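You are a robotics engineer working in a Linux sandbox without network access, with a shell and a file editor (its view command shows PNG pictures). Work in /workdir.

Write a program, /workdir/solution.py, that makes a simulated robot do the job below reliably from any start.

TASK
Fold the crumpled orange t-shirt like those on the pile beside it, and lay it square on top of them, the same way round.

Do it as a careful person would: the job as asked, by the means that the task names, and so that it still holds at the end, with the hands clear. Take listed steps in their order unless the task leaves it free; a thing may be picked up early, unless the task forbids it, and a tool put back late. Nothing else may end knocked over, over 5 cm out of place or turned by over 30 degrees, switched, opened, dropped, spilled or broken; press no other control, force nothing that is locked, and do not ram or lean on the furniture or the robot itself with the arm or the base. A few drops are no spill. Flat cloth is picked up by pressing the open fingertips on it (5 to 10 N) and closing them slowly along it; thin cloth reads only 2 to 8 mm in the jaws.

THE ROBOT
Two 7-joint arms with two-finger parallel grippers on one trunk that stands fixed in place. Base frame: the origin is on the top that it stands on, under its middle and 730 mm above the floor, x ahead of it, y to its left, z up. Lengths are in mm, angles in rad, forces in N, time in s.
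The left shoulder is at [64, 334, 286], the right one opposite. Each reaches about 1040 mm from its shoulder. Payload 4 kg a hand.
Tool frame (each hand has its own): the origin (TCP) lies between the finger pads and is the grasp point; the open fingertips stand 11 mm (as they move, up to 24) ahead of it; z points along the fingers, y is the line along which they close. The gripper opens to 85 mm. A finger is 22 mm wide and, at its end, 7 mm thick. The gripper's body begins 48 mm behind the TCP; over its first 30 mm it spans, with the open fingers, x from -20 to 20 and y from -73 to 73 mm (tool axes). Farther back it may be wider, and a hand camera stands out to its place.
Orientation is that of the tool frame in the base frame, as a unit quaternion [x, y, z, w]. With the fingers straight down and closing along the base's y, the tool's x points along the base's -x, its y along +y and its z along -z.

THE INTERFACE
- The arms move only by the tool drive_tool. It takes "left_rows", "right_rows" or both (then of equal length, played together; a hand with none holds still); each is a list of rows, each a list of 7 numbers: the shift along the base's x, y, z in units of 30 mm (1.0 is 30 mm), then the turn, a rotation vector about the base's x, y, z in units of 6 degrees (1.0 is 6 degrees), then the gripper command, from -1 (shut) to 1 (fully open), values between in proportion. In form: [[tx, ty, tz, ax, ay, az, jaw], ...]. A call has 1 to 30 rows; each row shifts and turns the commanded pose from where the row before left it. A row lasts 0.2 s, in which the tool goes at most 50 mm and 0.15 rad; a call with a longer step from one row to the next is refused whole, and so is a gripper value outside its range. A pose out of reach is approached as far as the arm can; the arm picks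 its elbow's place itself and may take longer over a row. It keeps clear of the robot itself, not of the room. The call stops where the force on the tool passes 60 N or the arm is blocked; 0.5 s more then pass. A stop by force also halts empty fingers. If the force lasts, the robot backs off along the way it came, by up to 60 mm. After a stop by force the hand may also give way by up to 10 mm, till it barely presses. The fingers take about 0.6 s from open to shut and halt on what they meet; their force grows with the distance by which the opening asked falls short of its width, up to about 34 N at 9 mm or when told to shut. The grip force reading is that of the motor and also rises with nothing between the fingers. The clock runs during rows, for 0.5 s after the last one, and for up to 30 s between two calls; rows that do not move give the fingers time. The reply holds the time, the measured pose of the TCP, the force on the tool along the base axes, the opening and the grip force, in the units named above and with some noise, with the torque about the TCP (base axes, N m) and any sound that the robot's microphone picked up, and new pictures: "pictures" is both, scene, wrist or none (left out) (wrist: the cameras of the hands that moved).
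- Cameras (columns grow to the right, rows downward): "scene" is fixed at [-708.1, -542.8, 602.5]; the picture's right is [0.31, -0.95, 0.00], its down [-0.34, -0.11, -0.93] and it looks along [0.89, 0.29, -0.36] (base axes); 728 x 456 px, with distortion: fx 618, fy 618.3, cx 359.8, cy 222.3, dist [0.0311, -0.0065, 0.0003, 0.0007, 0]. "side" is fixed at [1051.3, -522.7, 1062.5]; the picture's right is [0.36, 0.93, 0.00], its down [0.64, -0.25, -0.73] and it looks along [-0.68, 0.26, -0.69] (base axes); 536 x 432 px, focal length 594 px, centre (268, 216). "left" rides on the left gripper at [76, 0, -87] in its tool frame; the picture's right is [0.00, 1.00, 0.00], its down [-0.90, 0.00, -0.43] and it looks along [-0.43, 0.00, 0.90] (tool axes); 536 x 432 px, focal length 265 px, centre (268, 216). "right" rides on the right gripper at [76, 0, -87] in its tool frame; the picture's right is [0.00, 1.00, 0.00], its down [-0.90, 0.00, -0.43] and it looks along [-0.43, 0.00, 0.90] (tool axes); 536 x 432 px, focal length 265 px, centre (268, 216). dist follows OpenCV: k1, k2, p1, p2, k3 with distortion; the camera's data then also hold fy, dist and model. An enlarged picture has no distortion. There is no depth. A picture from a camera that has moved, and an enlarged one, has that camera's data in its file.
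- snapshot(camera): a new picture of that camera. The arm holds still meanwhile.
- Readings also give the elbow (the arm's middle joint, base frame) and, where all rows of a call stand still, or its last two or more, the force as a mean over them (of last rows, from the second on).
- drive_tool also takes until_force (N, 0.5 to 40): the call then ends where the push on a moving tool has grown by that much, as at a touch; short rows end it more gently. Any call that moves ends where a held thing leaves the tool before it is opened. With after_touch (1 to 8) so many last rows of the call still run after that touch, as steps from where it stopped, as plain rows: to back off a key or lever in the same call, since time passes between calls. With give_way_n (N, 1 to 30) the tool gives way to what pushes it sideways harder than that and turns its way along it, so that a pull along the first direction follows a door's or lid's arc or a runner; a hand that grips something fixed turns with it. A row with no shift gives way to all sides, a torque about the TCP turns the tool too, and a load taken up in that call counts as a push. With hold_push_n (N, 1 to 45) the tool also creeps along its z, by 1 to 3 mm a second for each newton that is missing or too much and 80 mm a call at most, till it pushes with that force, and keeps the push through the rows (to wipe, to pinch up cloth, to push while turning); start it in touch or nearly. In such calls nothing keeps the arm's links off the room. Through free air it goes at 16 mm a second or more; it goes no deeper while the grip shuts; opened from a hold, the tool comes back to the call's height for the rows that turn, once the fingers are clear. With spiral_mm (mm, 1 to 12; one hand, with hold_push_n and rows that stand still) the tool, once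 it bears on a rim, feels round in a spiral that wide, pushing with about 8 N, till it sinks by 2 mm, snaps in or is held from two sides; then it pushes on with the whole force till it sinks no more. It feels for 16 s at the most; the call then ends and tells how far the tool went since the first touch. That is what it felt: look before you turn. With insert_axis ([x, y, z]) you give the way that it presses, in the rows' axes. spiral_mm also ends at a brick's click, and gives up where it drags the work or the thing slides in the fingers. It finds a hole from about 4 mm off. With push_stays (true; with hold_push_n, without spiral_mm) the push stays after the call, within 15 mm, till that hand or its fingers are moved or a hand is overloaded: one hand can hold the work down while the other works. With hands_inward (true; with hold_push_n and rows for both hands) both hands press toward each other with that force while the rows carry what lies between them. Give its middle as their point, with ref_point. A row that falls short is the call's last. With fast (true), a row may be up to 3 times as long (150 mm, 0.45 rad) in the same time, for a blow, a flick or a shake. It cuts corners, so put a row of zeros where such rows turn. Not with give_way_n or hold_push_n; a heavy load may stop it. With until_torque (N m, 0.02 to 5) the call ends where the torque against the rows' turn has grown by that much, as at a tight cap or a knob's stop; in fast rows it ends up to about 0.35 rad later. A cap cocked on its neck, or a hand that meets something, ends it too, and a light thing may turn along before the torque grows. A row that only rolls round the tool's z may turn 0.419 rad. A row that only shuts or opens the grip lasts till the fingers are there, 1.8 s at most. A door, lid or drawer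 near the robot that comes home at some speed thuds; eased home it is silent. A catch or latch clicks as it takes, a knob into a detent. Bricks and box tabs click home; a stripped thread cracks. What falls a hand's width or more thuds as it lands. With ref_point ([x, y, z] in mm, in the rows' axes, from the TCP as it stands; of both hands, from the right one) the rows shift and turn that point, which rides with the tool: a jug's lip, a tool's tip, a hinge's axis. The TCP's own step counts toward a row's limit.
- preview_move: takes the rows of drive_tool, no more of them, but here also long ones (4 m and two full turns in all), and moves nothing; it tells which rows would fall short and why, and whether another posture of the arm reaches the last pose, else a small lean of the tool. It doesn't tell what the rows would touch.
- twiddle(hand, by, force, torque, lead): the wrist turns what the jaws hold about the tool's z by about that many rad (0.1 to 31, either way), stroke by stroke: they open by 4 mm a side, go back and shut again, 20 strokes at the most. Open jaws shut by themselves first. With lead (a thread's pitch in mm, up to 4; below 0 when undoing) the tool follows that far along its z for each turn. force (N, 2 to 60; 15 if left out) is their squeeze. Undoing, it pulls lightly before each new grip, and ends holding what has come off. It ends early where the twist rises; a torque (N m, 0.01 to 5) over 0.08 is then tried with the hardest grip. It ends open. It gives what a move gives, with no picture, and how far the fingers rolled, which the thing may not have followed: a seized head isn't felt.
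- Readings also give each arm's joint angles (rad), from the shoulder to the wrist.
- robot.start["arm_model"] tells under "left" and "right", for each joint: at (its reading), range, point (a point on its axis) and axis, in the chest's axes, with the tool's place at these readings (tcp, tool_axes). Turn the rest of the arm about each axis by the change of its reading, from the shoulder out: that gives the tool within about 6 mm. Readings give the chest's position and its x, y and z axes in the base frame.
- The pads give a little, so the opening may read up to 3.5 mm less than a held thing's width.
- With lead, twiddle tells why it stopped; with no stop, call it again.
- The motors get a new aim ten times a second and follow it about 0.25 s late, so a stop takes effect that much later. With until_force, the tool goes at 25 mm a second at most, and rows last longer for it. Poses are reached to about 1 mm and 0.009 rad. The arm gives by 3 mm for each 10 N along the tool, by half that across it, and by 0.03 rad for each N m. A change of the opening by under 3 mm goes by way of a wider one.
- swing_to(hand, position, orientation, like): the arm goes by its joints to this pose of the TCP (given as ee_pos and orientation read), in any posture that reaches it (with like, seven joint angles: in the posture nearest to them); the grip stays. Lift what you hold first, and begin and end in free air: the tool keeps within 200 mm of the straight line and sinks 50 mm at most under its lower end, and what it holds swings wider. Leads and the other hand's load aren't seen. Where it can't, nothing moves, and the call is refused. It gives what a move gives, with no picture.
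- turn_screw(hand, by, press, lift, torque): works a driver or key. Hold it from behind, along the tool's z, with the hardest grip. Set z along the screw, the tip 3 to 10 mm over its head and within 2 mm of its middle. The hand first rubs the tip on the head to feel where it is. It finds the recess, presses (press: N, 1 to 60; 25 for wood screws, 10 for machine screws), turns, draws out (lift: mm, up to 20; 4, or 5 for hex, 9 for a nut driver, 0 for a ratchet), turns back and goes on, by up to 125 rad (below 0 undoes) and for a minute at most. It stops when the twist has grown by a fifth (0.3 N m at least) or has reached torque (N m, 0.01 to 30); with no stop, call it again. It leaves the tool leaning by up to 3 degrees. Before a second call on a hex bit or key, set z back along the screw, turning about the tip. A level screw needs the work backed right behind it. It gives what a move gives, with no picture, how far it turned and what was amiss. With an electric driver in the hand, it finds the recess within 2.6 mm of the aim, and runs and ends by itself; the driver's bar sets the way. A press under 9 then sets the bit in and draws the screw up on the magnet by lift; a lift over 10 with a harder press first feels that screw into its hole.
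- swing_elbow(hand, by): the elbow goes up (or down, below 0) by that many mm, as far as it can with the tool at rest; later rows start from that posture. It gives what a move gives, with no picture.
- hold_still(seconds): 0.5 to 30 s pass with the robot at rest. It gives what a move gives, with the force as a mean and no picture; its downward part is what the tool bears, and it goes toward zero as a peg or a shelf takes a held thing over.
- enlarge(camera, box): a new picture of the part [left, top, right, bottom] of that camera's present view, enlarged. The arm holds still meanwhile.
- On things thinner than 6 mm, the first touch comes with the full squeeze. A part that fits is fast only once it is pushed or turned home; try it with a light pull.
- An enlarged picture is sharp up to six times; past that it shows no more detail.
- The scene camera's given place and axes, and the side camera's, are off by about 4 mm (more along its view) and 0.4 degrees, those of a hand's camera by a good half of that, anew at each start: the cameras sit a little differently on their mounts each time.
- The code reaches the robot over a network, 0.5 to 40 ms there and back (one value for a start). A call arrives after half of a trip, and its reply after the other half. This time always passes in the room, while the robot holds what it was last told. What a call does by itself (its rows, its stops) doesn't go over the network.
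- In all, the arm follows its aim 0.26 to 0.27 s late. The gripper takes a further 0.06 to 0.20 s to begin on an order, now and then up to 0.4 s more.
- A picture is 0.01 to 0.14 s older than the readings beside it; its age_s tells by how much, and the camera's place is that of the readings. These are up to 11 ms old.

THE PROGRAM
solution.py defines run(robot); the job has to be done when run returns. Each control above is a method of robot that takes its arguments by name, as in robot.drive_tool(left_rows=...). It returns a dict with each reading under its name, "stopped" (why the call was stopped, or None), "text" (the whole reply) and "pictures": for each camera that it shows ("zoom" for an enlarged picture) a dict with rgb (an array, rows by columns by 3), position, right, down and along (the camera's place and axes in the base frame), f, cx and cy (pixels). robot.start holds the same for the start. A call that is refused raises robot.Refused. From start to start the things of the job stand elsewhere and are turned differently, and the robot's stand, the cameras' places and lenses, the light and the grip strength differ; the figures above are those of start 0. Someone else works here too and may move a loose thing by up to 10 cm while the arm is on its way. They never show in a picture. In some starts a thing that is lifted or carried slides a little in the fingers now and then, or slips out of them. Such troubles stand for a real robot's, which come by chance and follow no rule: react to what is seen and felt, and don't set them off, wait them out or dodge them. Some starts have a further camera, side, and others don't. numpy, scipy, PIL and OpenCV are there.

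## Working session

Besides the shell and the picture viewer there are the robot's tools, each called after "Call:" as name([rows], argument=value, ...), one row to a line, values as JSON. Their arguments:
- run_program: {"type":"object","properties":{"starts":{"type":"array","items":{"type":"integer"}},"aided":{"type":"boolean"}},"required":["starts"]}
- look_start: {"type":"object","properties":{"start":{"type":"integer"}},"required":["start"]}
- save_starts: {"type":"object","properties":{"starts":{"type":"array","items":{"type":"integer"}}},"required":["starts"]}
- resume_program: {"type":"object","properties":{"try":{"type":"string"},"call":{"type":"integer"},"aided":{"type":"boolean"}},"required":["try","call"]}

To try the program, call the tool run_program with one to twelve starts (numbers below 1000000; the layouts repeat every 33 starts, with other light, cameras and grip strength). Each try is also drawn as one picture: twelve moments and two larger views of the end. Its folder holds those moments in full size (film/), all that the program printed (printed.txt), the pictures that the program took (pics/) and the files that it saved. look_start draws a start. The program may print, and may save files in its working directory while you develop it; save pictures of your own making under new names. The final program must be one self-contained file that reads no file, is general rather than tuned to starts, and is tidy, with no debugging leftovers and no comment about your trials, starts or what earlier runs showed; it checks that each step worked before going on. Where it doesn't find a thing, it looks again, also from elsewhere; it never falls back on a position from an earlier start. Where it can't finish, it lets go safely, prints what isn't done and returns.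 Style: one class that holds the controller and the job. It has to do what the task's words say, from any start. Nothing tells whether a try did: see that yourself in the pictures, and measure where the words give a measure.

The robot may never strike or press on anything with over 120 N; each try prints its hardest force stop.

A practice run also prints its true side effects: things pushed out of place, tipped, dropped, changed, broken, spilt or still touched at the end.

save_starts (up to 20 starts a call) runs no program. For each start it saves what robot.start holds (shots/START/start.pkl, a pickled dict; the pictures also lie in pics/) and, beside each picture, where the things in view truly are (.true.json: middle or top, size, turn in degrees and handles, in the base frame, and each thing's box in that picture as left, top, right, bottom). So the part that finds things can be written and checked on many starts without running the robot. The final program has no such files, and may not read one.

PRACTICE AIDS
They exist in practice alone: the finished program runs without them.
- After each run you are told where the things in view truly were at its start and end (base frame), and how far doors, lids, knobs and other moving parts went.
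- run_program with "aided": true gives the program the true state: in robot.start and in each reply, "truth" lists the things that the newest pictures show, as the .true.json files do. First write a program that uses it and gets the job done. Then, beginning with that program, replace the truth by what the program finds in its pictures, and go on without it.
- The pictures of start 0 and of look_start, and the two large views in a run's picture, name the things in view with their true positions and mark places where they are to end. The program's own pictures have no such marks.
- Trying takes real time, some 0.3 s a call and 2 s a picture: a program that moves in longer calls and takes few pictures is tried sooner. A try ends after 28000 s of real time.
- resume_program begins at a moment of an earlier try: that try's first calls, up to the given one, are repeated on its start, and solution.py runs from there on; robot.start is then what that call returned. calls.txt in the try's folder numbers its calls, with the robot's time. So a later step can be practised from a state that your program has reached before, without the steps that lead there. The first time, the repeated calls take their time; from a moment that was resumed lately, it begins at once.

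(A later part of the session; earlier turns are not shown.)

View /workdir/dev/o.png

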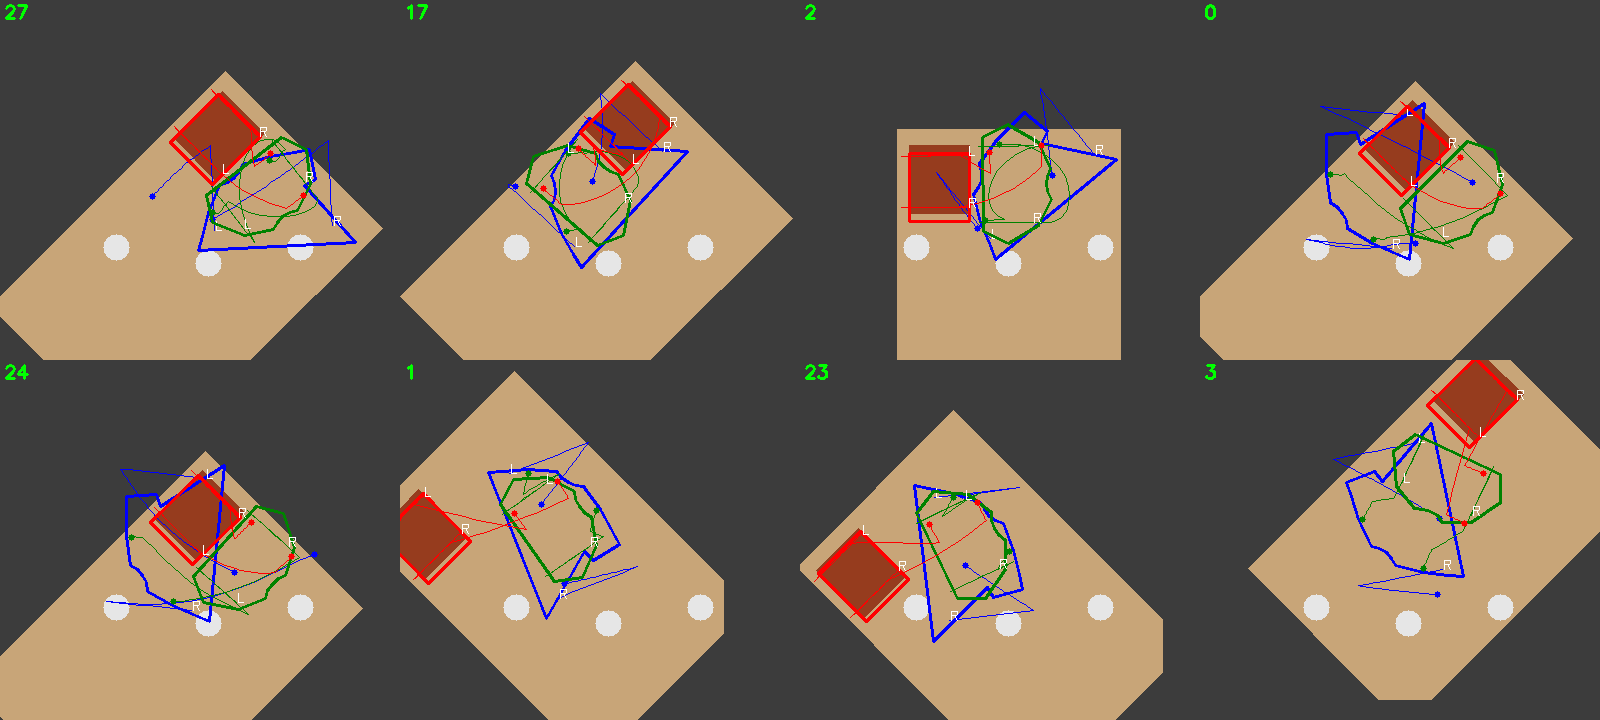

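```bash
cd /workdir && wc -l src/*.py && cat src/a_geom.py src/b_sight.py
```

```text
  286 src/a_geom.py
  210 src/b_sight.py
  120 src/c_motion.py
  395 src/d_job.py
  111 src/dev_log.py
 1122 total
"""Spread a crumpled t-shirt, fold it like those on the pile and lay it on top of them."""
import itertools

import cv2
import numpy as np
from scipy import ndimage, optimize
from scipy.spatial.transform import Rotation

# A hand's pose is [x, y, z, yaw, lean x, lean y]: with no lean the fingers point down, the tool's x
# (the camera's side) points along yaw, and the lean tips the fingers that many rad toward x and y.
HANDS = ("left", "right")
ORDERS = (HANDS, HANDS[::-1])
OTHER = {"left": "right", "right": "left"}
SHOULDER = {"left": np.array([60.0, 330.0, 286.0]), "right": np.array([60.0, -330.0, 286.0])}
UPPER_ARM, FOREARM, HAND_LENGTH = 421.0, 314.0, 310.0
PINCH_HEIGHT, RELEASE_HEIGHT, TEST_LIFT, CAMERA_PITCH = 21.0, 33.0, 55.0, 0.445
UP, TWIST = np.eye(6)[2:4]
# The fixed parts of the robot as capsules (end, end, radius): mast, head, mast plate, arm columns.
TRUNK = [((0, 0, 90), (-160, 0, 800), 24), ((-120, -70, 850), (-120, 70, 850), 75), ((-80, 0, 60), (50, 0, 60), 50),
         ((60, 330, 0), (60, 330, 290), 50), ((60, -330, 0), (60, -330, 290), 50)]
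ARM_RADII = np.array([50, 55, 45, 45, 50, 48, 48, 45, 36, 36, 28, 22], float)
NUDGE = np.array([1, 1, 1, 1 / 150, 1 / 250, 1 / 250])
# The way of two hands that carry the cloth has so many steps to its site, and so many in each leg there.
TRANSIT, LEG = 24, 10


def wrap(angle):
    return (angle + np.pi) % (2 * np.pi) - np.pi


def heading(angle):
    return np.stack([np.cos(angle), np.sin(angle)], -1)


def bearing(vector):
    return np.arctan2(vector[..., 1], vector[..., 0])


def length(vector):
    return np.sqrt((vector * vector).sum(-1))


def blend(a, b, share):
    """Points between a and b, one row for each share."""
    return np.asarray(a, float) + np.multiply.outer(share, np.asarray(b, float) - a)


def placed(points, frame):
    """Points (across, along) of a frame [x, y, angle], whose 'along' points toward its angle."""
    points, frame = np.asarray(points, float), np.asarray(frame, float)[..., None, :]
    return frame[..., :2] + points[..., :1] * heading(frame[..., 2] - np.pi / 2) + points[..., 1:] * heading(frame[..., 2])


def local(points, frame):
    """The inverse of placed, for one frame."""
    return (np.asarray(points, float) - frame[:2]) @ heading(frame[2] - np.array([np.pi / 2, 0])).T


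def lack(margin, wanted):
    """A cost that grows with what the margins lack."""
    return (np.maximum(wanted - margin, 0) ** 2 + 10 * np.maximum(wanted - 30 - margin, 0) ** 2).sum(-1)


def tool_axes(pose):
    yaw, lx, ly = pose[..., 3], pose[..., 4], pose[..., 5]
    lean = np.hypot(lx, ly)
    sine, versine = np.sinc(lean / np.pi), -0.5 * np.sinc(lean / (2 * np.pi)) ** 2
    share = np.cos(yaw) * lx + np.sin(yaw) * ly
    x = np.stack([np.cos(yaw) + share * versine * lx, np.sin(yaw) + share * versine * ly, share * sine], -1)
    z = np.stack([lx * sine, ly * sine, -np.cos(lean)], -1)
    return x, np.cross(z, x), z


def rotation(pose):
    return Rotation.from_matrix(np.stack(tool_axes(pose), -1))


def azimuth(hand, point):
    """The direction of a point from the arm's column; the cut lies on the arm's outer rear side."""
    side = np.sign(SHOULDER[hand][1])
    return wrap(bearing(point[..., :2] - SHOULDER[hand][:2]) + 0.6 * side) - 0.6 * side


def elbow_angles(out, up):
    """For a wrist so far out and up from the shoulder: its distance and the two links' elevations."""
    span = np.hypot(out, up)
    d = np.clip(span, 120.0, UPPER_ARM + FOREARM - 0.1)
    rise = np.arctan2(up, out)
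    upper = rise + np.arccos((UPPER_ARM ** 2 + d * d - FOREARM ** 2) / (2 * UPPER_ARM * d))
    fore = rise - np.arccos((FOREARM ** 2 + d * d - UPPER_ARM ** 2) / (2 * FOREARM * d))
    return span, upper, fore


def lean_table():
    """The least outward lean with which the hand reaches each (radius, height), on a 20 mm grid."""
    radius, height, lean = np.meshgrid(np.arange(0, 1100, 20.0), np.arange(0, 1000, 20.0),
                                       np.linspace(-0.7, 1.7, 97), indexing="ij")
    out = radius - HAND_LENGTH * np.sin(lean)
    span, _, fore = elbow_angles(out, height + HAND_LENGTH * np.cos(lean) - SHOULDER["left"][2])
    slack = np.minimum.reduce([690 - span, span - 280, 300 * (1.86 - np.abs(fore + np.pi / 2 - lean)), out - 90])
    best = np.argmax(np.minimum(slack, 0) - np.abs(lean), -1)
    return ndimage.gaussian_filter(lean[0, 0][best], 0.8, mode="nearest")


LEAN_TABLE = lean_table()


def reach_lean(hand, point):
    radius = length(point[..., :2] - SHOULDER[hand][:2])
    lean = ndimage.map_coordinates(LEAN_TABLE, [radius.ravel() / 20, point[..., 2].ravel() / 20], order=1, mode="nearest")
    return lean.reshape(radius.shape)[..., None] * heading(azimuth(hand, point))


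def posed(hand, xy, z, yaw=None):
    """The pose at a place that leans no more than it has to; without a yaw the camera faces outward."""
    xy = np.asarray(xy, float)
    point = np.concatenate([xy, np.broadcast_to(z, xy.shape[:-1])[..., None]], -1)
    yaw = azimuth(hand, point) if yaw is None else np.broadcast_to(yaw, xy.shape[:-1])
    return np.concatenate([point, np.asarray(yaw)[..., None], reach_lean(hand, point)], -1)


def facing(hand, xy, yaw, limit=np.pi / 2):
    """A yaw, or its opposite where it would twist the wrist beyond the limit."""
    outward = azimuth(hand, np.asarray(xy, float))
    twist = wrap(yaw - outward)
    return outward + twist - np.pi * np.sign(twist) * (np.abs(twist) > limit)


def grip_yaw(hand, xy, yaw, later, turn):
    """A yaw or its opposite, whichever suits the wrist both here and, after a turn, at a later place."""
    middle = (azimuth(hand, xy) + azimuth(hand, later) - turn) / 2
    return middle + wrap(2 * (yaw - middle)) / 2


def pinch_pose(hand, xy, yaw, top=0.0):
    """The pose with both fingertips pressed on a level surface, so the hand may lean only along its yaw."""
    pose = posed(hand, xy, top + PINCH_HEIGHT, yaw)
    ahead = heading(pose[..., 3])
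    share = (pose[..., 4:] * ahead).sum(-1)
    lean = np.clip(length(pose[..., 4:]) ** 2 * share / (share ** 2 + 1e-3), -0.5, 0.5)[..., None]
    rise = PINCH_HEIGHT * (np.cos(lean) - 1) + 9 * np.abs(np.sin(lean))
    return np.concatenate([pose[..., :2] - 10 * lean * ahead, pose[..., 2:3] + rise, pose[..., 3:4], lean * ahead], -1)


def arm_shape(hand, pose):
    """The centres of the spheres that cover the arm, elbow up, and the slack in its joints (about mm)."""
    x, y, z = tool_axes(pose)
    tcp, shoulder = pose[..., :3], SHOULDER[hand]
    wrist = tcp - HAND_LENGTH * z
    out, turn = length(wrist[..., :2] - shoulder[:2]), azimuth(hand, wrist)
    span, upper, _ = elbow_angles(out, wrist[..., 2] - shoulder[2])
    elbow = shoulder + UPPER_ARM * np.concatenate([np.cos(upper)[..., None] * heading(turn), np.sin(upper)[..., None]], -1)
    fore = wrist - elbow
    bend = np.arccos(np.clip((fore * z).sum(-1) / length(fore), -1, 1))
    slack = [728 - span, np.minimum(1.5 * (span - 248), 300 * (2.28 - upper)), 300 * (2.02 - bend), out - 45,
             300 * (3.15 - np.abs(turn)), 150 * (2.95 - np.abs(pose[..., 3] - turn))]
    centres = [(shoulder + 2 * elbow) / 3, elbow, elbow + fore / 3, wrist - fore / 3, wrist, tcp - 225 * z, tcp - 145 * z,
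               tcp - 160 * z + 55 * x, tcp - 75 * z + 30 * y, tcp - 75 * z - 30 * y, tcp - 87 * z + 76 * x, tcp - 10 * z]
    return np.stack(centres, -2), np.stack(slack, -1)


def trunk_distance(points):
    nearest = np.inf
    for a, b, radius in TRUNK:
        offset, axis = points - a, np.subtract(b, a, dtype=float)
        along = np.clip(offset @ axis / (axis @ axis), 0, 1)
        nearest = np.minimum(nearest, length(offset - along[..., None] * axis) - radius)
    return nearest


def margins(poses):
    """How far (mm) one arm or both are from each joint limit, from the trunk and from each other."""
    found, spheres = [], []
    for hand, pose in poses.items():
        centres, slack = arm_shape(hand, pose)
        found += [slack, trunk_distance(centres) - ARM_RADII]
        spheres.append(centres)
    if len(spheres) == 2:
        found.append((length(spheres[0][..., None, :] - spheres[1][..., None, :, :]) - ARM_RADII).min(-1) - ARM_RADII)
    shape = found[-1].shape[:-1]
    return np.concatenate([np.broadcast_to(part, shape + part.shape[-1:]) for part in found], -1)


def clearance(poses):
    return margins(poses).min(-1)


def led(hand, points, start, end, share):
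    """A path through the points whose yaw and lean pass from those of start to those of end."""
    lean = reach_lean(hand, points)
    lean += blend(start[4:] - reach_lean(hand, start[:3]), end[4:] - reach_lean(hand, end[:3]), share)
    return np.column_stack([points, blend(start[3], end[3], share), lean])


def swung(hand, start, end):
    """A first guess at a way: round the arm's column, and drawn in where it has to pass the mast."""
    base, ends, share = SHOULDER[hand][:2], np.array([start, end]), np.linspace(0, 1, 31)
    first, last = azimuth(hand, ends)
    turn, radius, z = blend(first, last, share), blend(*length(ends[:, :2] - base), share), blend(start[2], end[2], share)
    mast = -2.0 * np.sign(base[1])
    if (first - mast) * (last - mast) < 0:
        middle = np.clip((mast - first) / (last - first), 0.35, 0.65)
        turn = np.interp(share, [0, middle, 1], [first, mast, last])
        pull = np.interp(share, [0, middle - 0.12, middle + 0.12, 1], [0, 1, 1, 0])
        radius += pull * (185 - radius)
        z += pull * (np.clip(z, 330, 590) - z)
    way = led(hand, np.column_stack([base + radius[:, None] * heading(turn), z]), start, end, share)
    way[:, 3] = turn + blend(start[3] - first, end[3] - last, share)
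    return way


def eased(ways, modes, harm, orders):
    """Bend the hands' ways by smooth waves of these orders, in each of the modes, so that they come to least harm."""
    lines = np.array(list(ways.values()))
    waves = np.sin(np.pi * np.outer(orders, np.linspace(0, 1, lines.shape[1]))) / np.maximum(orders, 1)[:, None]
    stiffness, nudges = np.tile(1 + 0.1 * orders ** 2, len(modes)), np.concatenate([0 * modes[:1], modes])

    def bent(bends):
        return lines + ((bends.reshape(len(modes), -1) @ waves)[:, None, :, None] * modes).sum(0)

    def cost(bends):
        harms = 10 * harm(dict(zip(ways, np.moveaxis(bent(bends) + nudges, 1, 0))))
        return harms[0].sum() + stiffness @ bends ** 2, ((harms[1:] - harms[0]) @ waves.T).ravel() + 2 * stiffness * bends

    best = optimize.minimize(cost, 0 * stiffness, jac=True, method="L-BFGS-B", options={"maxfun": 45, "ftol": 2e-3})
    return dict(zip(ways, bent(best.x)))


def cleared(starts, ways, floor=0.0):
    """The ways, bent so as to keep clear of the robot and, between their ends, above floor; and their least margin."""
    def harm(tried):
        total = lack(margins({**starts, **tried}), 30)
        for hand, way in ways.items():
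            climb = np.linspace(0, 2500, len(way))
            lowest = np.minimum(floor, np.minimum(way[0, 2] + climb, way[-1, 2] + climb[::-1]))
            total += 2 * np.maximum(lowest - tried[hand][..., 2], 0) ** 2
        return total

    ways = eased(ways, np.eye(6 * len(ways)).reshape(-1, len(ways), 1, 6) * NUDGE, harm, np.arange(1, 8))
    return ways, clearance({**starts, **ways}).min()


def route(starts, ends, floor):
    return cleared(starts, {hand: swung(hand, starts[hand], end) for hand, end in ends.items()}, floor)


def vantage(hand, target, z=380.0, ahead=130.0):
    """A pose from which the hand's camera looks down on a place, so far ahead of the picture's middle."""
    turn, far, height = azimuth(hand, target), length(target - SHOULDER[hand][:2]), z + 110
    radius = np.clip(far - ahead - 30, 170, 680)
    lean = min(CAMERA_PITCH + np.arctan2(far - radius - 30, height) - np.arctan2(ahead, height), np.arcsin(min(1, (radius - 90) / 310)))
    return outlook(hand, turn, radius, lean, z)


def outlook(hand, turn, radius, lean, z):
    """A pose so far from the arm's column, from which its camera looks out along turn."""
    return np.array([*SHOULDER[hand][:2] + radius * heading(turn), z, turn, *lean * heading(turn)])


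def bar_keys(frame, holds, steps, sag):
    """Keys [x, y, z, angle, span, tilt] for a bar between two holds, from steps (to its right, up, tilt to its left)."""
    first, second = placed(holds, frame)
    angle = bearing(second - first)
    return [[*(first + second) / 2 + aside * heading(angle - np.pi / 2), z, angle, length(second - first) - sag, tilt]
            for aside, z, tilt in steps]


def bar_ways(starts, transit, keys, turns=None):
    """The ways of two hands that carry a bar through the keys of the transit and then the others.

    Each hand keeps its turn to the bar, or takes the one given on the way to the first key.
    """
    first, second = starts.values()
    keys = np.array([[*(first + second)[:3] / 2, bearing(second - first), length((second - first)[:2]), 0], *transit, *keys])
    keys[:, 3] = np.unwrap(keys[::-1, 3])[::-1]
    marks = np.interp(np.arange(TRANSIT + 1 + LEG * (len(keys) - len(transit) - 1)),
                      [0, TRANSIT, TRANSIT + 10 * LEG], [0, len(transit), len(transit) + 10])
    bar = np.column_stack([np.interp(marks, np.arange(len(keys)), part) for part in keys.T])
    share, ways = np.minimum(marks, 1), {}
    for (hand, start), side in zip(starts.items(), (-0.5, 0.5)):
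        points = bar[:, :3] + side * np.column_stack([bar[:, 4:5] * heading(bar[:, 3]), (1 - share) * (second - first)[2]])
        ways[hand] = led(hand, points, start, posed(hand, points[-1, :2], points[-1, 2]), share)
        ways[hand][:, 4:] += bar[:, 5:] * heading(bar[:, 3] + np.pi / 2)
        turn = start[3] - bar[0, 3]
        ways[hand][:, 3] = bar[:, 3] + blend(turn, turns[hand] if turns else turn, share)
    return ways


# Places on the flat shirt are (across, along), along toward the collar, from the middle of the folded packet.
PACKET = np.array([107.0, 122.0])
OUTLINE = PACKET * [(1, -1), (1, 1), (-1, 1), (-1, -1), (1, -1)]
WORDS, FOLD = np.array([0.0, -79.0]), -134.0
SHOULDERS = np.array([(225, 20), (150, 69), (56, 114), (28, 102), (0, 98), (-28, 102), (-56, 114), (-150, 69), (-225, 20)], float)
HALVED = np.vstack([[(170, -130), (215, -40)], SHOULDERS[1:-1], [(-215, -40), (-170, -130)]])
# The pairs of holds: a corner of the hem and the far sleeve's tip; both shoulders; both ends of a side's fold.
DIAGONAL_HOLDS = np.array([(140.0, -345.0), (-256.0, -16.0)])
SHOULDER_HOLDS = np.array([(140.0, 57.0), (-140.0, 57.0)])
SIDE_HOLDS = np.array([(106.0, -108.0), (106.0, 75.0)])
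# The steps of a pair of hands that lays the cloth down: so far to the right of where its holds are to end,
# so high, and with the fingers tilted so far to the left. Going to and fro folds the hanging end under.
DIAGONAL_STEPS = np.array([(372, 400, 0), (65, 98, 0)], float)
HALVING_STEPS = np.array([(52, 458, 0), (-202, 191, 0), (-10, 85, 0), (-10, 33, 0)], float)
SIDE_STEPS = np.array([(-50, 410, 0), (-243, 199, 0), (-130, 122, 0.6), (-65, 50, 0.6), (-5, 36, 0.6)])
TRAIL_START, TRAIL_END, TRAIL_TWIST = (0.0, 0.0, 615.0), (0.0, 370.0, 310.0), 2.35
CELL = 2.5


def side_holds(side, holds=SIDE_HOLDS):
    return holds[::side] * (side, 1)


def moments(hands, holds, steps, turn=0.0):
    """For each step, each hand's place in the shirt's frame (across, along, z), its turn and its tilt."""
    angle = bearing(holds[1] - holds[0])
    left = heading(angle + np.pi / 2)
    return [{hand: (*hold - aside * left, z, angle - np.pi / 2 + turn + flip, tilt * left)
             for hand, hold, flip in zip(hands, holds, (np.pi, 0))} for aside, z, tilt in steps]


def grid(centre, reach, cell=CELL):
    steps = np.arange(-reach, reach + cell / 2, cell)
    return np.stack(np.meshgrid(centre[0] + steps, centre[1] + steps, indexing="ij"), -1)


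def sample(field, cells, points):
    """The values of a field over a grid at any points; zero outside the grid."""
    index = (points - cells[0, 0]) / (cells[1, 0, 0] - cells[0, 0, 0])
    return ndimage.map_coordinates(np.asarray(field, np.float32), np.moveaxis(index, -1, 0), order=1)


def project(picture, points):
    """The pixels at which a picture shows these points; far off for points behind the camera."""
    seen = (points - np.asarray(picture["position"])) @ np.array([picture["right"], picture["down"], picture["along"]]).T
    pixels = seen[..., :2] / np.maximum(seen[..., 2:], 1e-3) * picture["f"] + [picture["cx"], picture["cy"]]
    return np.clip(pixels, -1e4, 1e4).astype(np.float32)


def overhead(picture, image, cells, z):
    """An image of a picture's size, drawn on a level grid at height z."""
    return cv2.remap(image, project(picture, np.dstack([cells, np.full(cells.shape[:2], z)])), None, cv2.INTER_LINEAR)


def tints(picture):
    """For each pixel: log red over green, log green over blue, and log green."""
    logs = np.log(cv2.GaussianBlur(np.asarray(picture["rgb"], np.float32), (0, 0), 0.7) + 2)
    return np.dstack([logs[..., 0] - logs[..., 1], logs[..., 1] - logs[..., 2], logs[..., 1]])


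def materials(picture):
    """For each pixel, whether it shows orange cloth, bare wood, or something pale like the print."""
    red, yellow, light = np.moveaxis(tints(picture), -1, 0)
    orange = (red > 0.42) & (yellow > 0.3) & (light > 3.0)
    wood = (red <= 0.42) & (red + yellow > 0.26) & (light > 3.9)
    return np.dstack([orange, wood, (red < 0.36) & (light > 4.5)]).astype(np.float32)


def hidden(picture, centres, radii):
    """The pixels that these spheres cover."""
    mask = np.zeros(picture["rgb"].shape[:2], np.uint8)
    for centre, radius in zip(centres, radii):
        sight = centre - picture["position"]
        if sight @ picture["along"] > radius:
            rim = np.linalg.svd(sight[None])[2][1:]
            ring = centre + radius * heading(np.linspace(0, 2 * np.pi, 14)) @ rim
            cv2.fillConvexPoly(mask, project(picture, ring).astype(np.int32), 1)
    return mask > 0


def biggest(mask):
    labels, count = ndimage.label(mask)
    return labels == 1 + np.argmax(np.bincount(labels.ravel(), minlength=2)[1:]) if count else mask


def rim_points(line, spacing=8.0):
    """Points along a line that runs anticlockwise round a shape, and the outward normal at each."""
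    points, normals = [], []
    for a, b in zip(line, line[1:]):
        count = max(1, round(length(b - a) / spacing))
        points.append(blend(a, b, (np.arange(count) + 0.5) / count))
        normals.append(np.tile(heading(bearing(b - a) - np.pi / 2), (count, 1)))
    return np.vstack(points), np.vstack(normals)


def fit_outline(cells, field, line, angles):
    """The frame in which a line best follows the rim of a field (1 in, -1 out), and how well."""
    points, normals = rim_points(line)
    middle, cell = points.mean(0), cells[1, 0, 0] - cells[0, 0, 0]
    field = np.asarray(field, np.float32)

    def probes(gap):
        return np.vstack([points - gap * normals, points + gap * normals]) - middle

    signs = np.repeat([0.5, -0.5], len(points)) / len(points)
    rough = cv2.GaussianBlur(field, (0, 0), 7 / cell)[::2, ::2]
    half, tries = int(length(probes(11)).max() / cell / 2) + 2, []
    padded = np.pad(rough, half)
    for angle in angles:
        stamp = np.zeros((2 * half + 1, 2 * half + 1), np.float32)
        np.add.at(stamp, tuple(np.round(placed(probes(11), (0, 0, angle)) / cell / 2 + half).astype(int).T), signs)
        _, score, _, (column, row) = cv2.minMaxLoc(cv2.matchTemplate(padded, stamp, cv2.TM_CCORR))
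        tries.append((score, *cells[2 * row, 2 * column], angle))
    fine, pairs = cv2.GaussianBlur(field, (0, 0), 3.5 / cell), probes(7)
    first = np.array(max(tries)[1:])
    best = optimize.minimize(lambda guess: -signs @ sample(fine, cells, placed(pairs, guess)), first,
                             method="Nelder-Mead", options={"initial_simplex": first + np.eye(4, 3) * [5, 5, 0.04], "xatol": 0.01})
    known = sample(np.abs(field), cells, placed(pairs, best.x)).mean()
    return np.array([*placed([-middle], best.x)[0], wrap(best.x[2])]), -best.fun / max(known, 0.75)


def find_print(cells, printed):
    """The shirt's frame by its print, a ring round a dot above a line of words, and how well that shows."""
    radius = length(grid((0, 0), 40))
    rings = ((radius < 11) | (np.abs(radius - 27) < 5)).astype(np.float32)
    rings -= rings.mean()
    match = cv2.filter2D(printed.astype(np.float32), -1, rings) / (rings * rings).sum()
    emblem = cells[match >= 0.9 * match.max()].mean(0)
    words = cells[printed & (np.abs(length(cells - emblem) - 72) < 32)]
    if len(words) < 30:
        return np.array([*emblem, 0]), 0.0
    along = np.linalg.svd(words - words.mean(0), full_matrices=False)[2][1]
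    angle = bearing(along * np.sign(along @ (emblem - words.mean(0))))
    return np.array([*placed([-WORDS], (*words.mean(0), angle))[0], angle]), match.max()


def crossing(eyes, points):
    """Where the lines from the eyes through the points come closest."""
    rays = (points - eyes) / length(points - eyes)[:, None]
    across = np.eye(3) - rays[:, :, None] * rays[:, None]
    return np.linalg.solve(across.sum(0), (across @ eyes[..., None]).sum(0))[:, 0]


def extent(points, across):
    """The least and the greatest 'along' of the points in a narrow band."""
    along = points[np.abs(points[:, 0] - across) < 8, 1]
    return along.min(initial=0), along.max(initial=0)


def tip_hold(points, tip, inset):
    """A place just inside a tip of the cloth, and the direction in which that tip points."""
    outward = bearing(heading(bearing(tip - points.mean(0))) + heading(bearing(tip - points[length(points - tip) < 45].mean(0))))
    return tip - inset * heading(outward), outward


def own_fingers(picture):
    """The pixels in which a hand's camera may show that hand."""
    rows, columns = np.indices(picture["rgb"].shape[:2])
    aside, low = np.abs(columns - picture["cx"]) / picture["f"], (rows - picture["cy"]) / picture["f"]
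    return (low > 0.58) | ((low > 0.12) & (aside > 0.33))


def layers(picture, cells, z):
    """Which cells of a level grid at height z show cloth, wood and something pale."""
    return np.moveaxis(overhead(picture, picture["materials"], cells, z) > 0.5, -1, 0)


def cloth_map(pictures, cells, z):
    """The cells with cloth on them, those that are bare, and those with print."""
    orange, wood, pale = np.stack([layers(picture, cells, z) for picture in pictures], 1)
    cloth = ndimage.binary_opening(orange.any(0) & ~wood.any(0))
    holes = ndimage.binary_fill_holes(ndimage.binary_closing(cloth, iterations=2))
    printed = ndimage.binary_erosion(holes, iterations=3) & (pale & ~orange).any(0)
    return holes, wood.any(0) & ~holes, printed


def table_map(pictures, cells, known=False):
    """The table: the hull of the known cells and of the even, bright wood that reaches out from under the robot."""
    under = (np.abs(cells[..., 0] - 70) < 80) & (np.abs(cells[..., 1]) < 280)
    votes = np.zeros(under.shape)
    for picture in pictures:
        wood, light = layers(picture, cells, 0)[1], overhead(picture, picture["light"], cells, 0)
        sure = wood & (under | ndimage.binary_erosion(votes > 0, iterations=8))
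        if sure.sum() > 150:
            bright = light > np.median(light[sure]) - 0.45
            even = ndimage.morphological_gradient(light, 3) < 0.13
            labels = ndimage.label(ndimage.binary_opening(wood & even & bright, iterations=2))[0]
            top = labels == 1 + np.argmax(np.bincount(labels[sure], minlength=2)[1:])
            votes += ndimage.binary_dilation(top, iterations=2) - 1.5 * (wood & ~bright)
    seen = np.argwhere(biggest(ndimage.binary_opening(votes > 0, iterations=2) | under) | known)
    return cv2.fillConvexPoly(np.zeros(under.shape, np.uint8), cv2.convexHull(seen[:, ::-1].astype(np.int32)), 1) > 0


def depth_inside(mask, cell):
    return cell * (ndimage.distance_transform_edt(mask) - ndimage.distance_transform_edt(~mask))


def covering(polygon, spacing=45.0):
    """Points round a polygon and all over it."""
    inner = grid(polygon.mean(0), 400, spacing).reshape(-1, 2)
    within = [cv2.pointPolygonTest(polygon.astype(np.float32), tuple(point), True) > spacing / 2 for point in inner]
    return np.vstack([polygon, rim_points(np.vstack([polygon, polygon[:1]]), 1.5 * spacing)[0], inner[within]])


def beyond(points, frame, half):
    """How far points lie outside a rectangle."""
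    excess = np.abs(local(points, frame)) - half
    return length(np.maximum(excess, 0)) + np.minimum(excess.max(-1), 0)
```

```bash
cd /workdir && cat src/c_motion.py
```

```text
class ShirtFolder:
    """Each step raises a RuntimeError where it does not go as planned; the job then goes on from a new look."""

    def __init__(self, robot):
        self.robot, self.reply = robot, dict(robot.start)
        self.pose, self.jaw, self.rows = {}, {}, {}
        self.take_bearings()
        self.area, self.table = grid((300, 0), 900, 5.0), None
        self.pile, self.pile_top = None, 60.0
        self.shirt, self.corner, self.known = None, None, None
        self.pictures, self.openings, self.halvings = [], {}, {}

    # ---- moving ----

    def call(self, name, **arguments):
        reply = getattr(self.robot, name)(**arguments)
        self.reply.update(reply)
        return reply

    def measured(self, hand):
        point = np.array(self.reply[hand + "_ee_pos"], float)
        turn = Rotation.from_quat(self.reply[hand + "_orientation"])
        z = turn.apply([0, 0, 1])
        lean = np.arccos(np.clip(-z[2], -1, 1)) * heading(bearing(z))
        x = (Rotation.from_rotvec([-lean[1], lean[0], 0]) * turn).apply([1, 0, 0])
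        outward = azimuth(hand, point - HAND_LENGTH * z)
        return np.array([*point, outward + wrap(bearing(x) - outward), *lean])

    def take_bearings(self):
        """Drop the queued rows, and go on from where the hands and the fingers really are."""
        for hand in HANDS:
            width = min(float(self.reply[hand + "_width"]), 85.0)
            self.pose[hand], self.jaw[hand], self.rows[hand] = self.measured(hand), width * (width > 12), []

    def queue(self, ways, pace=48.0, ramp=1):
        """Add rows that follow the ways at up to pace mm a row, easing in and out over ramp rows."""
        turn = 0.14 if pace < 50 else 0.25
        effort = 1e-6
        for hand, way in ways.items():
            outward = azimuth(hand, way[:, :3] - HAND_LENGTH * tool_axes(way)[2])
            way[1:, 3] = np.clip(way[:, 3], outward - 2.9, outward + 2.9)[1:]
            turns = rotation(way)
            effort = np.maximum.reduce([effort + np.zeros(len(way) - 1), length(np.diff(way[:, :3], axis=0)) / pace,
                                        (turns[1:] * turns[:-1].inv()).magnitude() / turn, np.abs(np.diff(outward)) / 0.25])
        spent = np.concatenate([[0], np.cumsum(effort)])
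        for count in itertools.count(1):
            rank = np.arange(1, count + 1)
            speeds = np.minimum(1, np.minimum(rank, rank[::-1]) / (ramp + 1))
            if speeds.sum() >= spent[-1]:
                break
        for mark in np.cumsum(speeds) * spent[-1] / speeds.sum():
            self.step({hand: np.array([np.interp(mark, spent, part) for part in way.T]) for hand, way in ways.items()})

    def step(self, poses=None):
        """Add one row that ends at these poses; the other hands stand still."""
        for hand in HANDS:
            before, after = self.pose[hand], (poses or {}).get(hand, self.pose[hand])
            turn = (rotation(after) * rotation(before).inv()).as_rotvec(degrees=True)
            self.rows[hand].append([*map(float, (after - before)[:3] / 30), *map(float, turn / 6), self.jaw[hand] / 42.5 - 1])
            self.pose[hand] = after

    def send(self, **options):
        """Play the queued rows, and make sure that the hands got there."""
        rows, self.rows = self.rows, {hand: [] for hand in HANDS}
        count = len(rows["left"])
        for part in np.array_split(np.arange(count), 1 + count // 21) if count else ():
            batch = {hand + "_rows": [rows[hand][index] for index in part] for hand in HANDS}
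            steps = np.concatenate(list(batch.values()))
            fast = length(steps[:, :3]).max() > 1.65 or length(steps[:, 3:6]).max() > 1.42
            reply = self.call("drive_tool", **batch, **(options if part[-1] == count - 1 else {}), **({"fast": True} if fast else {}))
            if reply["stopped"]:
                raise RuntimeError(reply["stopped"])
        if max(length(self.measured(hand)[:3] - self.pose[hand][:3]) for hand in HANDS) > 25:
            raise RuntimeError("an arm fell short of its aim")

    def travel(self, goals, pace=90.0, ramp=1):
        """Queue a way round the robot's own parts; where both hands cannot go at once, they take turns."""
        floor = self.pile_top + 70
        ways, spare = route(self.pose, goals, floor)
        plans = [(spare, [ways])]
        if spare < 0 and len(goals) == 2:
            for first, second in itertools.permutations(goals):
                one, spare_one = route(self.pose, {first: goals[first]}, floor)
                two, spare_two = route({**self.pose, first: goals[first]}, {second: goals[second]}, floor)
                plans.append((min(spare_one, spare_two), [one, two]))
        spare, legs = max(plans, key=lambda plan: plan[0])
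        if spare < min(-20, clearance(self.pose) - 10):
            raise RuntimeError("there is no free way for the arms")
        for ways in legs:
            self.queue(ways, pace, ramp)

    def shift(self, hands, offset, pace=48.0):
        self.queue({hand: np.array([self.pose[hand], self.pose[hand] + [*offset, 0, 0, 0]]) for hand in hands}, pace, 0)

    def follow(self, hand, points, yaw, pace=48.0, ramp=1):
        """Queue a way along points, on which the hand turns to this yaw."""
        points = np.vstack([self.pose[hand][:3], points])
        points = ndimage.zoom(points, (24 / len(points), 1), order=1)
        way = led(hand, points, self.pose[hand], posed(hand, points[-1, :2], points[-1, 2], yaw), np.linspace(0, 1, len(points)))
        self.queue(cleared(self.pose, {hand: way})[0], pace, ramp)

    def swing(self, hand, pose):
        """Go by the joints to a pose, and arrive with the elbow up; where that is refused, stay."""
        wrist, side = pose[:3] - HAND_LENGTH * tool_axes(pose)[2], -np.sign(SHOULDER[hand][1])
        _, upper, fore = elbow_angles(length(wrist[:2] - SHOULDER[hand][:2]), wrist[2] - SHOULDER[hand][2])
        turn = azimuth(hand, wrist)
        like = [side * turn, np.pi / 2 - upper, 0, upper - fore, 0, fore + np.pi / 2 - length(pose[4:]), side * (pose[3] - turn)]
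        try:
            self.call("swing_to", hand=hand, position=pose[:3].tolist(), orientation=rotation(pose).as_quat().tolist(),
                      like=[float(angle) for angle in like])
        except self.robot.Refused:
            return
        self.pose[hand] = self.measured(hand)

    @staticmethod
    def aside(hand):
        return outlook(hand, 0.25 * np.sign(SHOULDER[hand][1]), 460.0, 0.1, 400.0)
```

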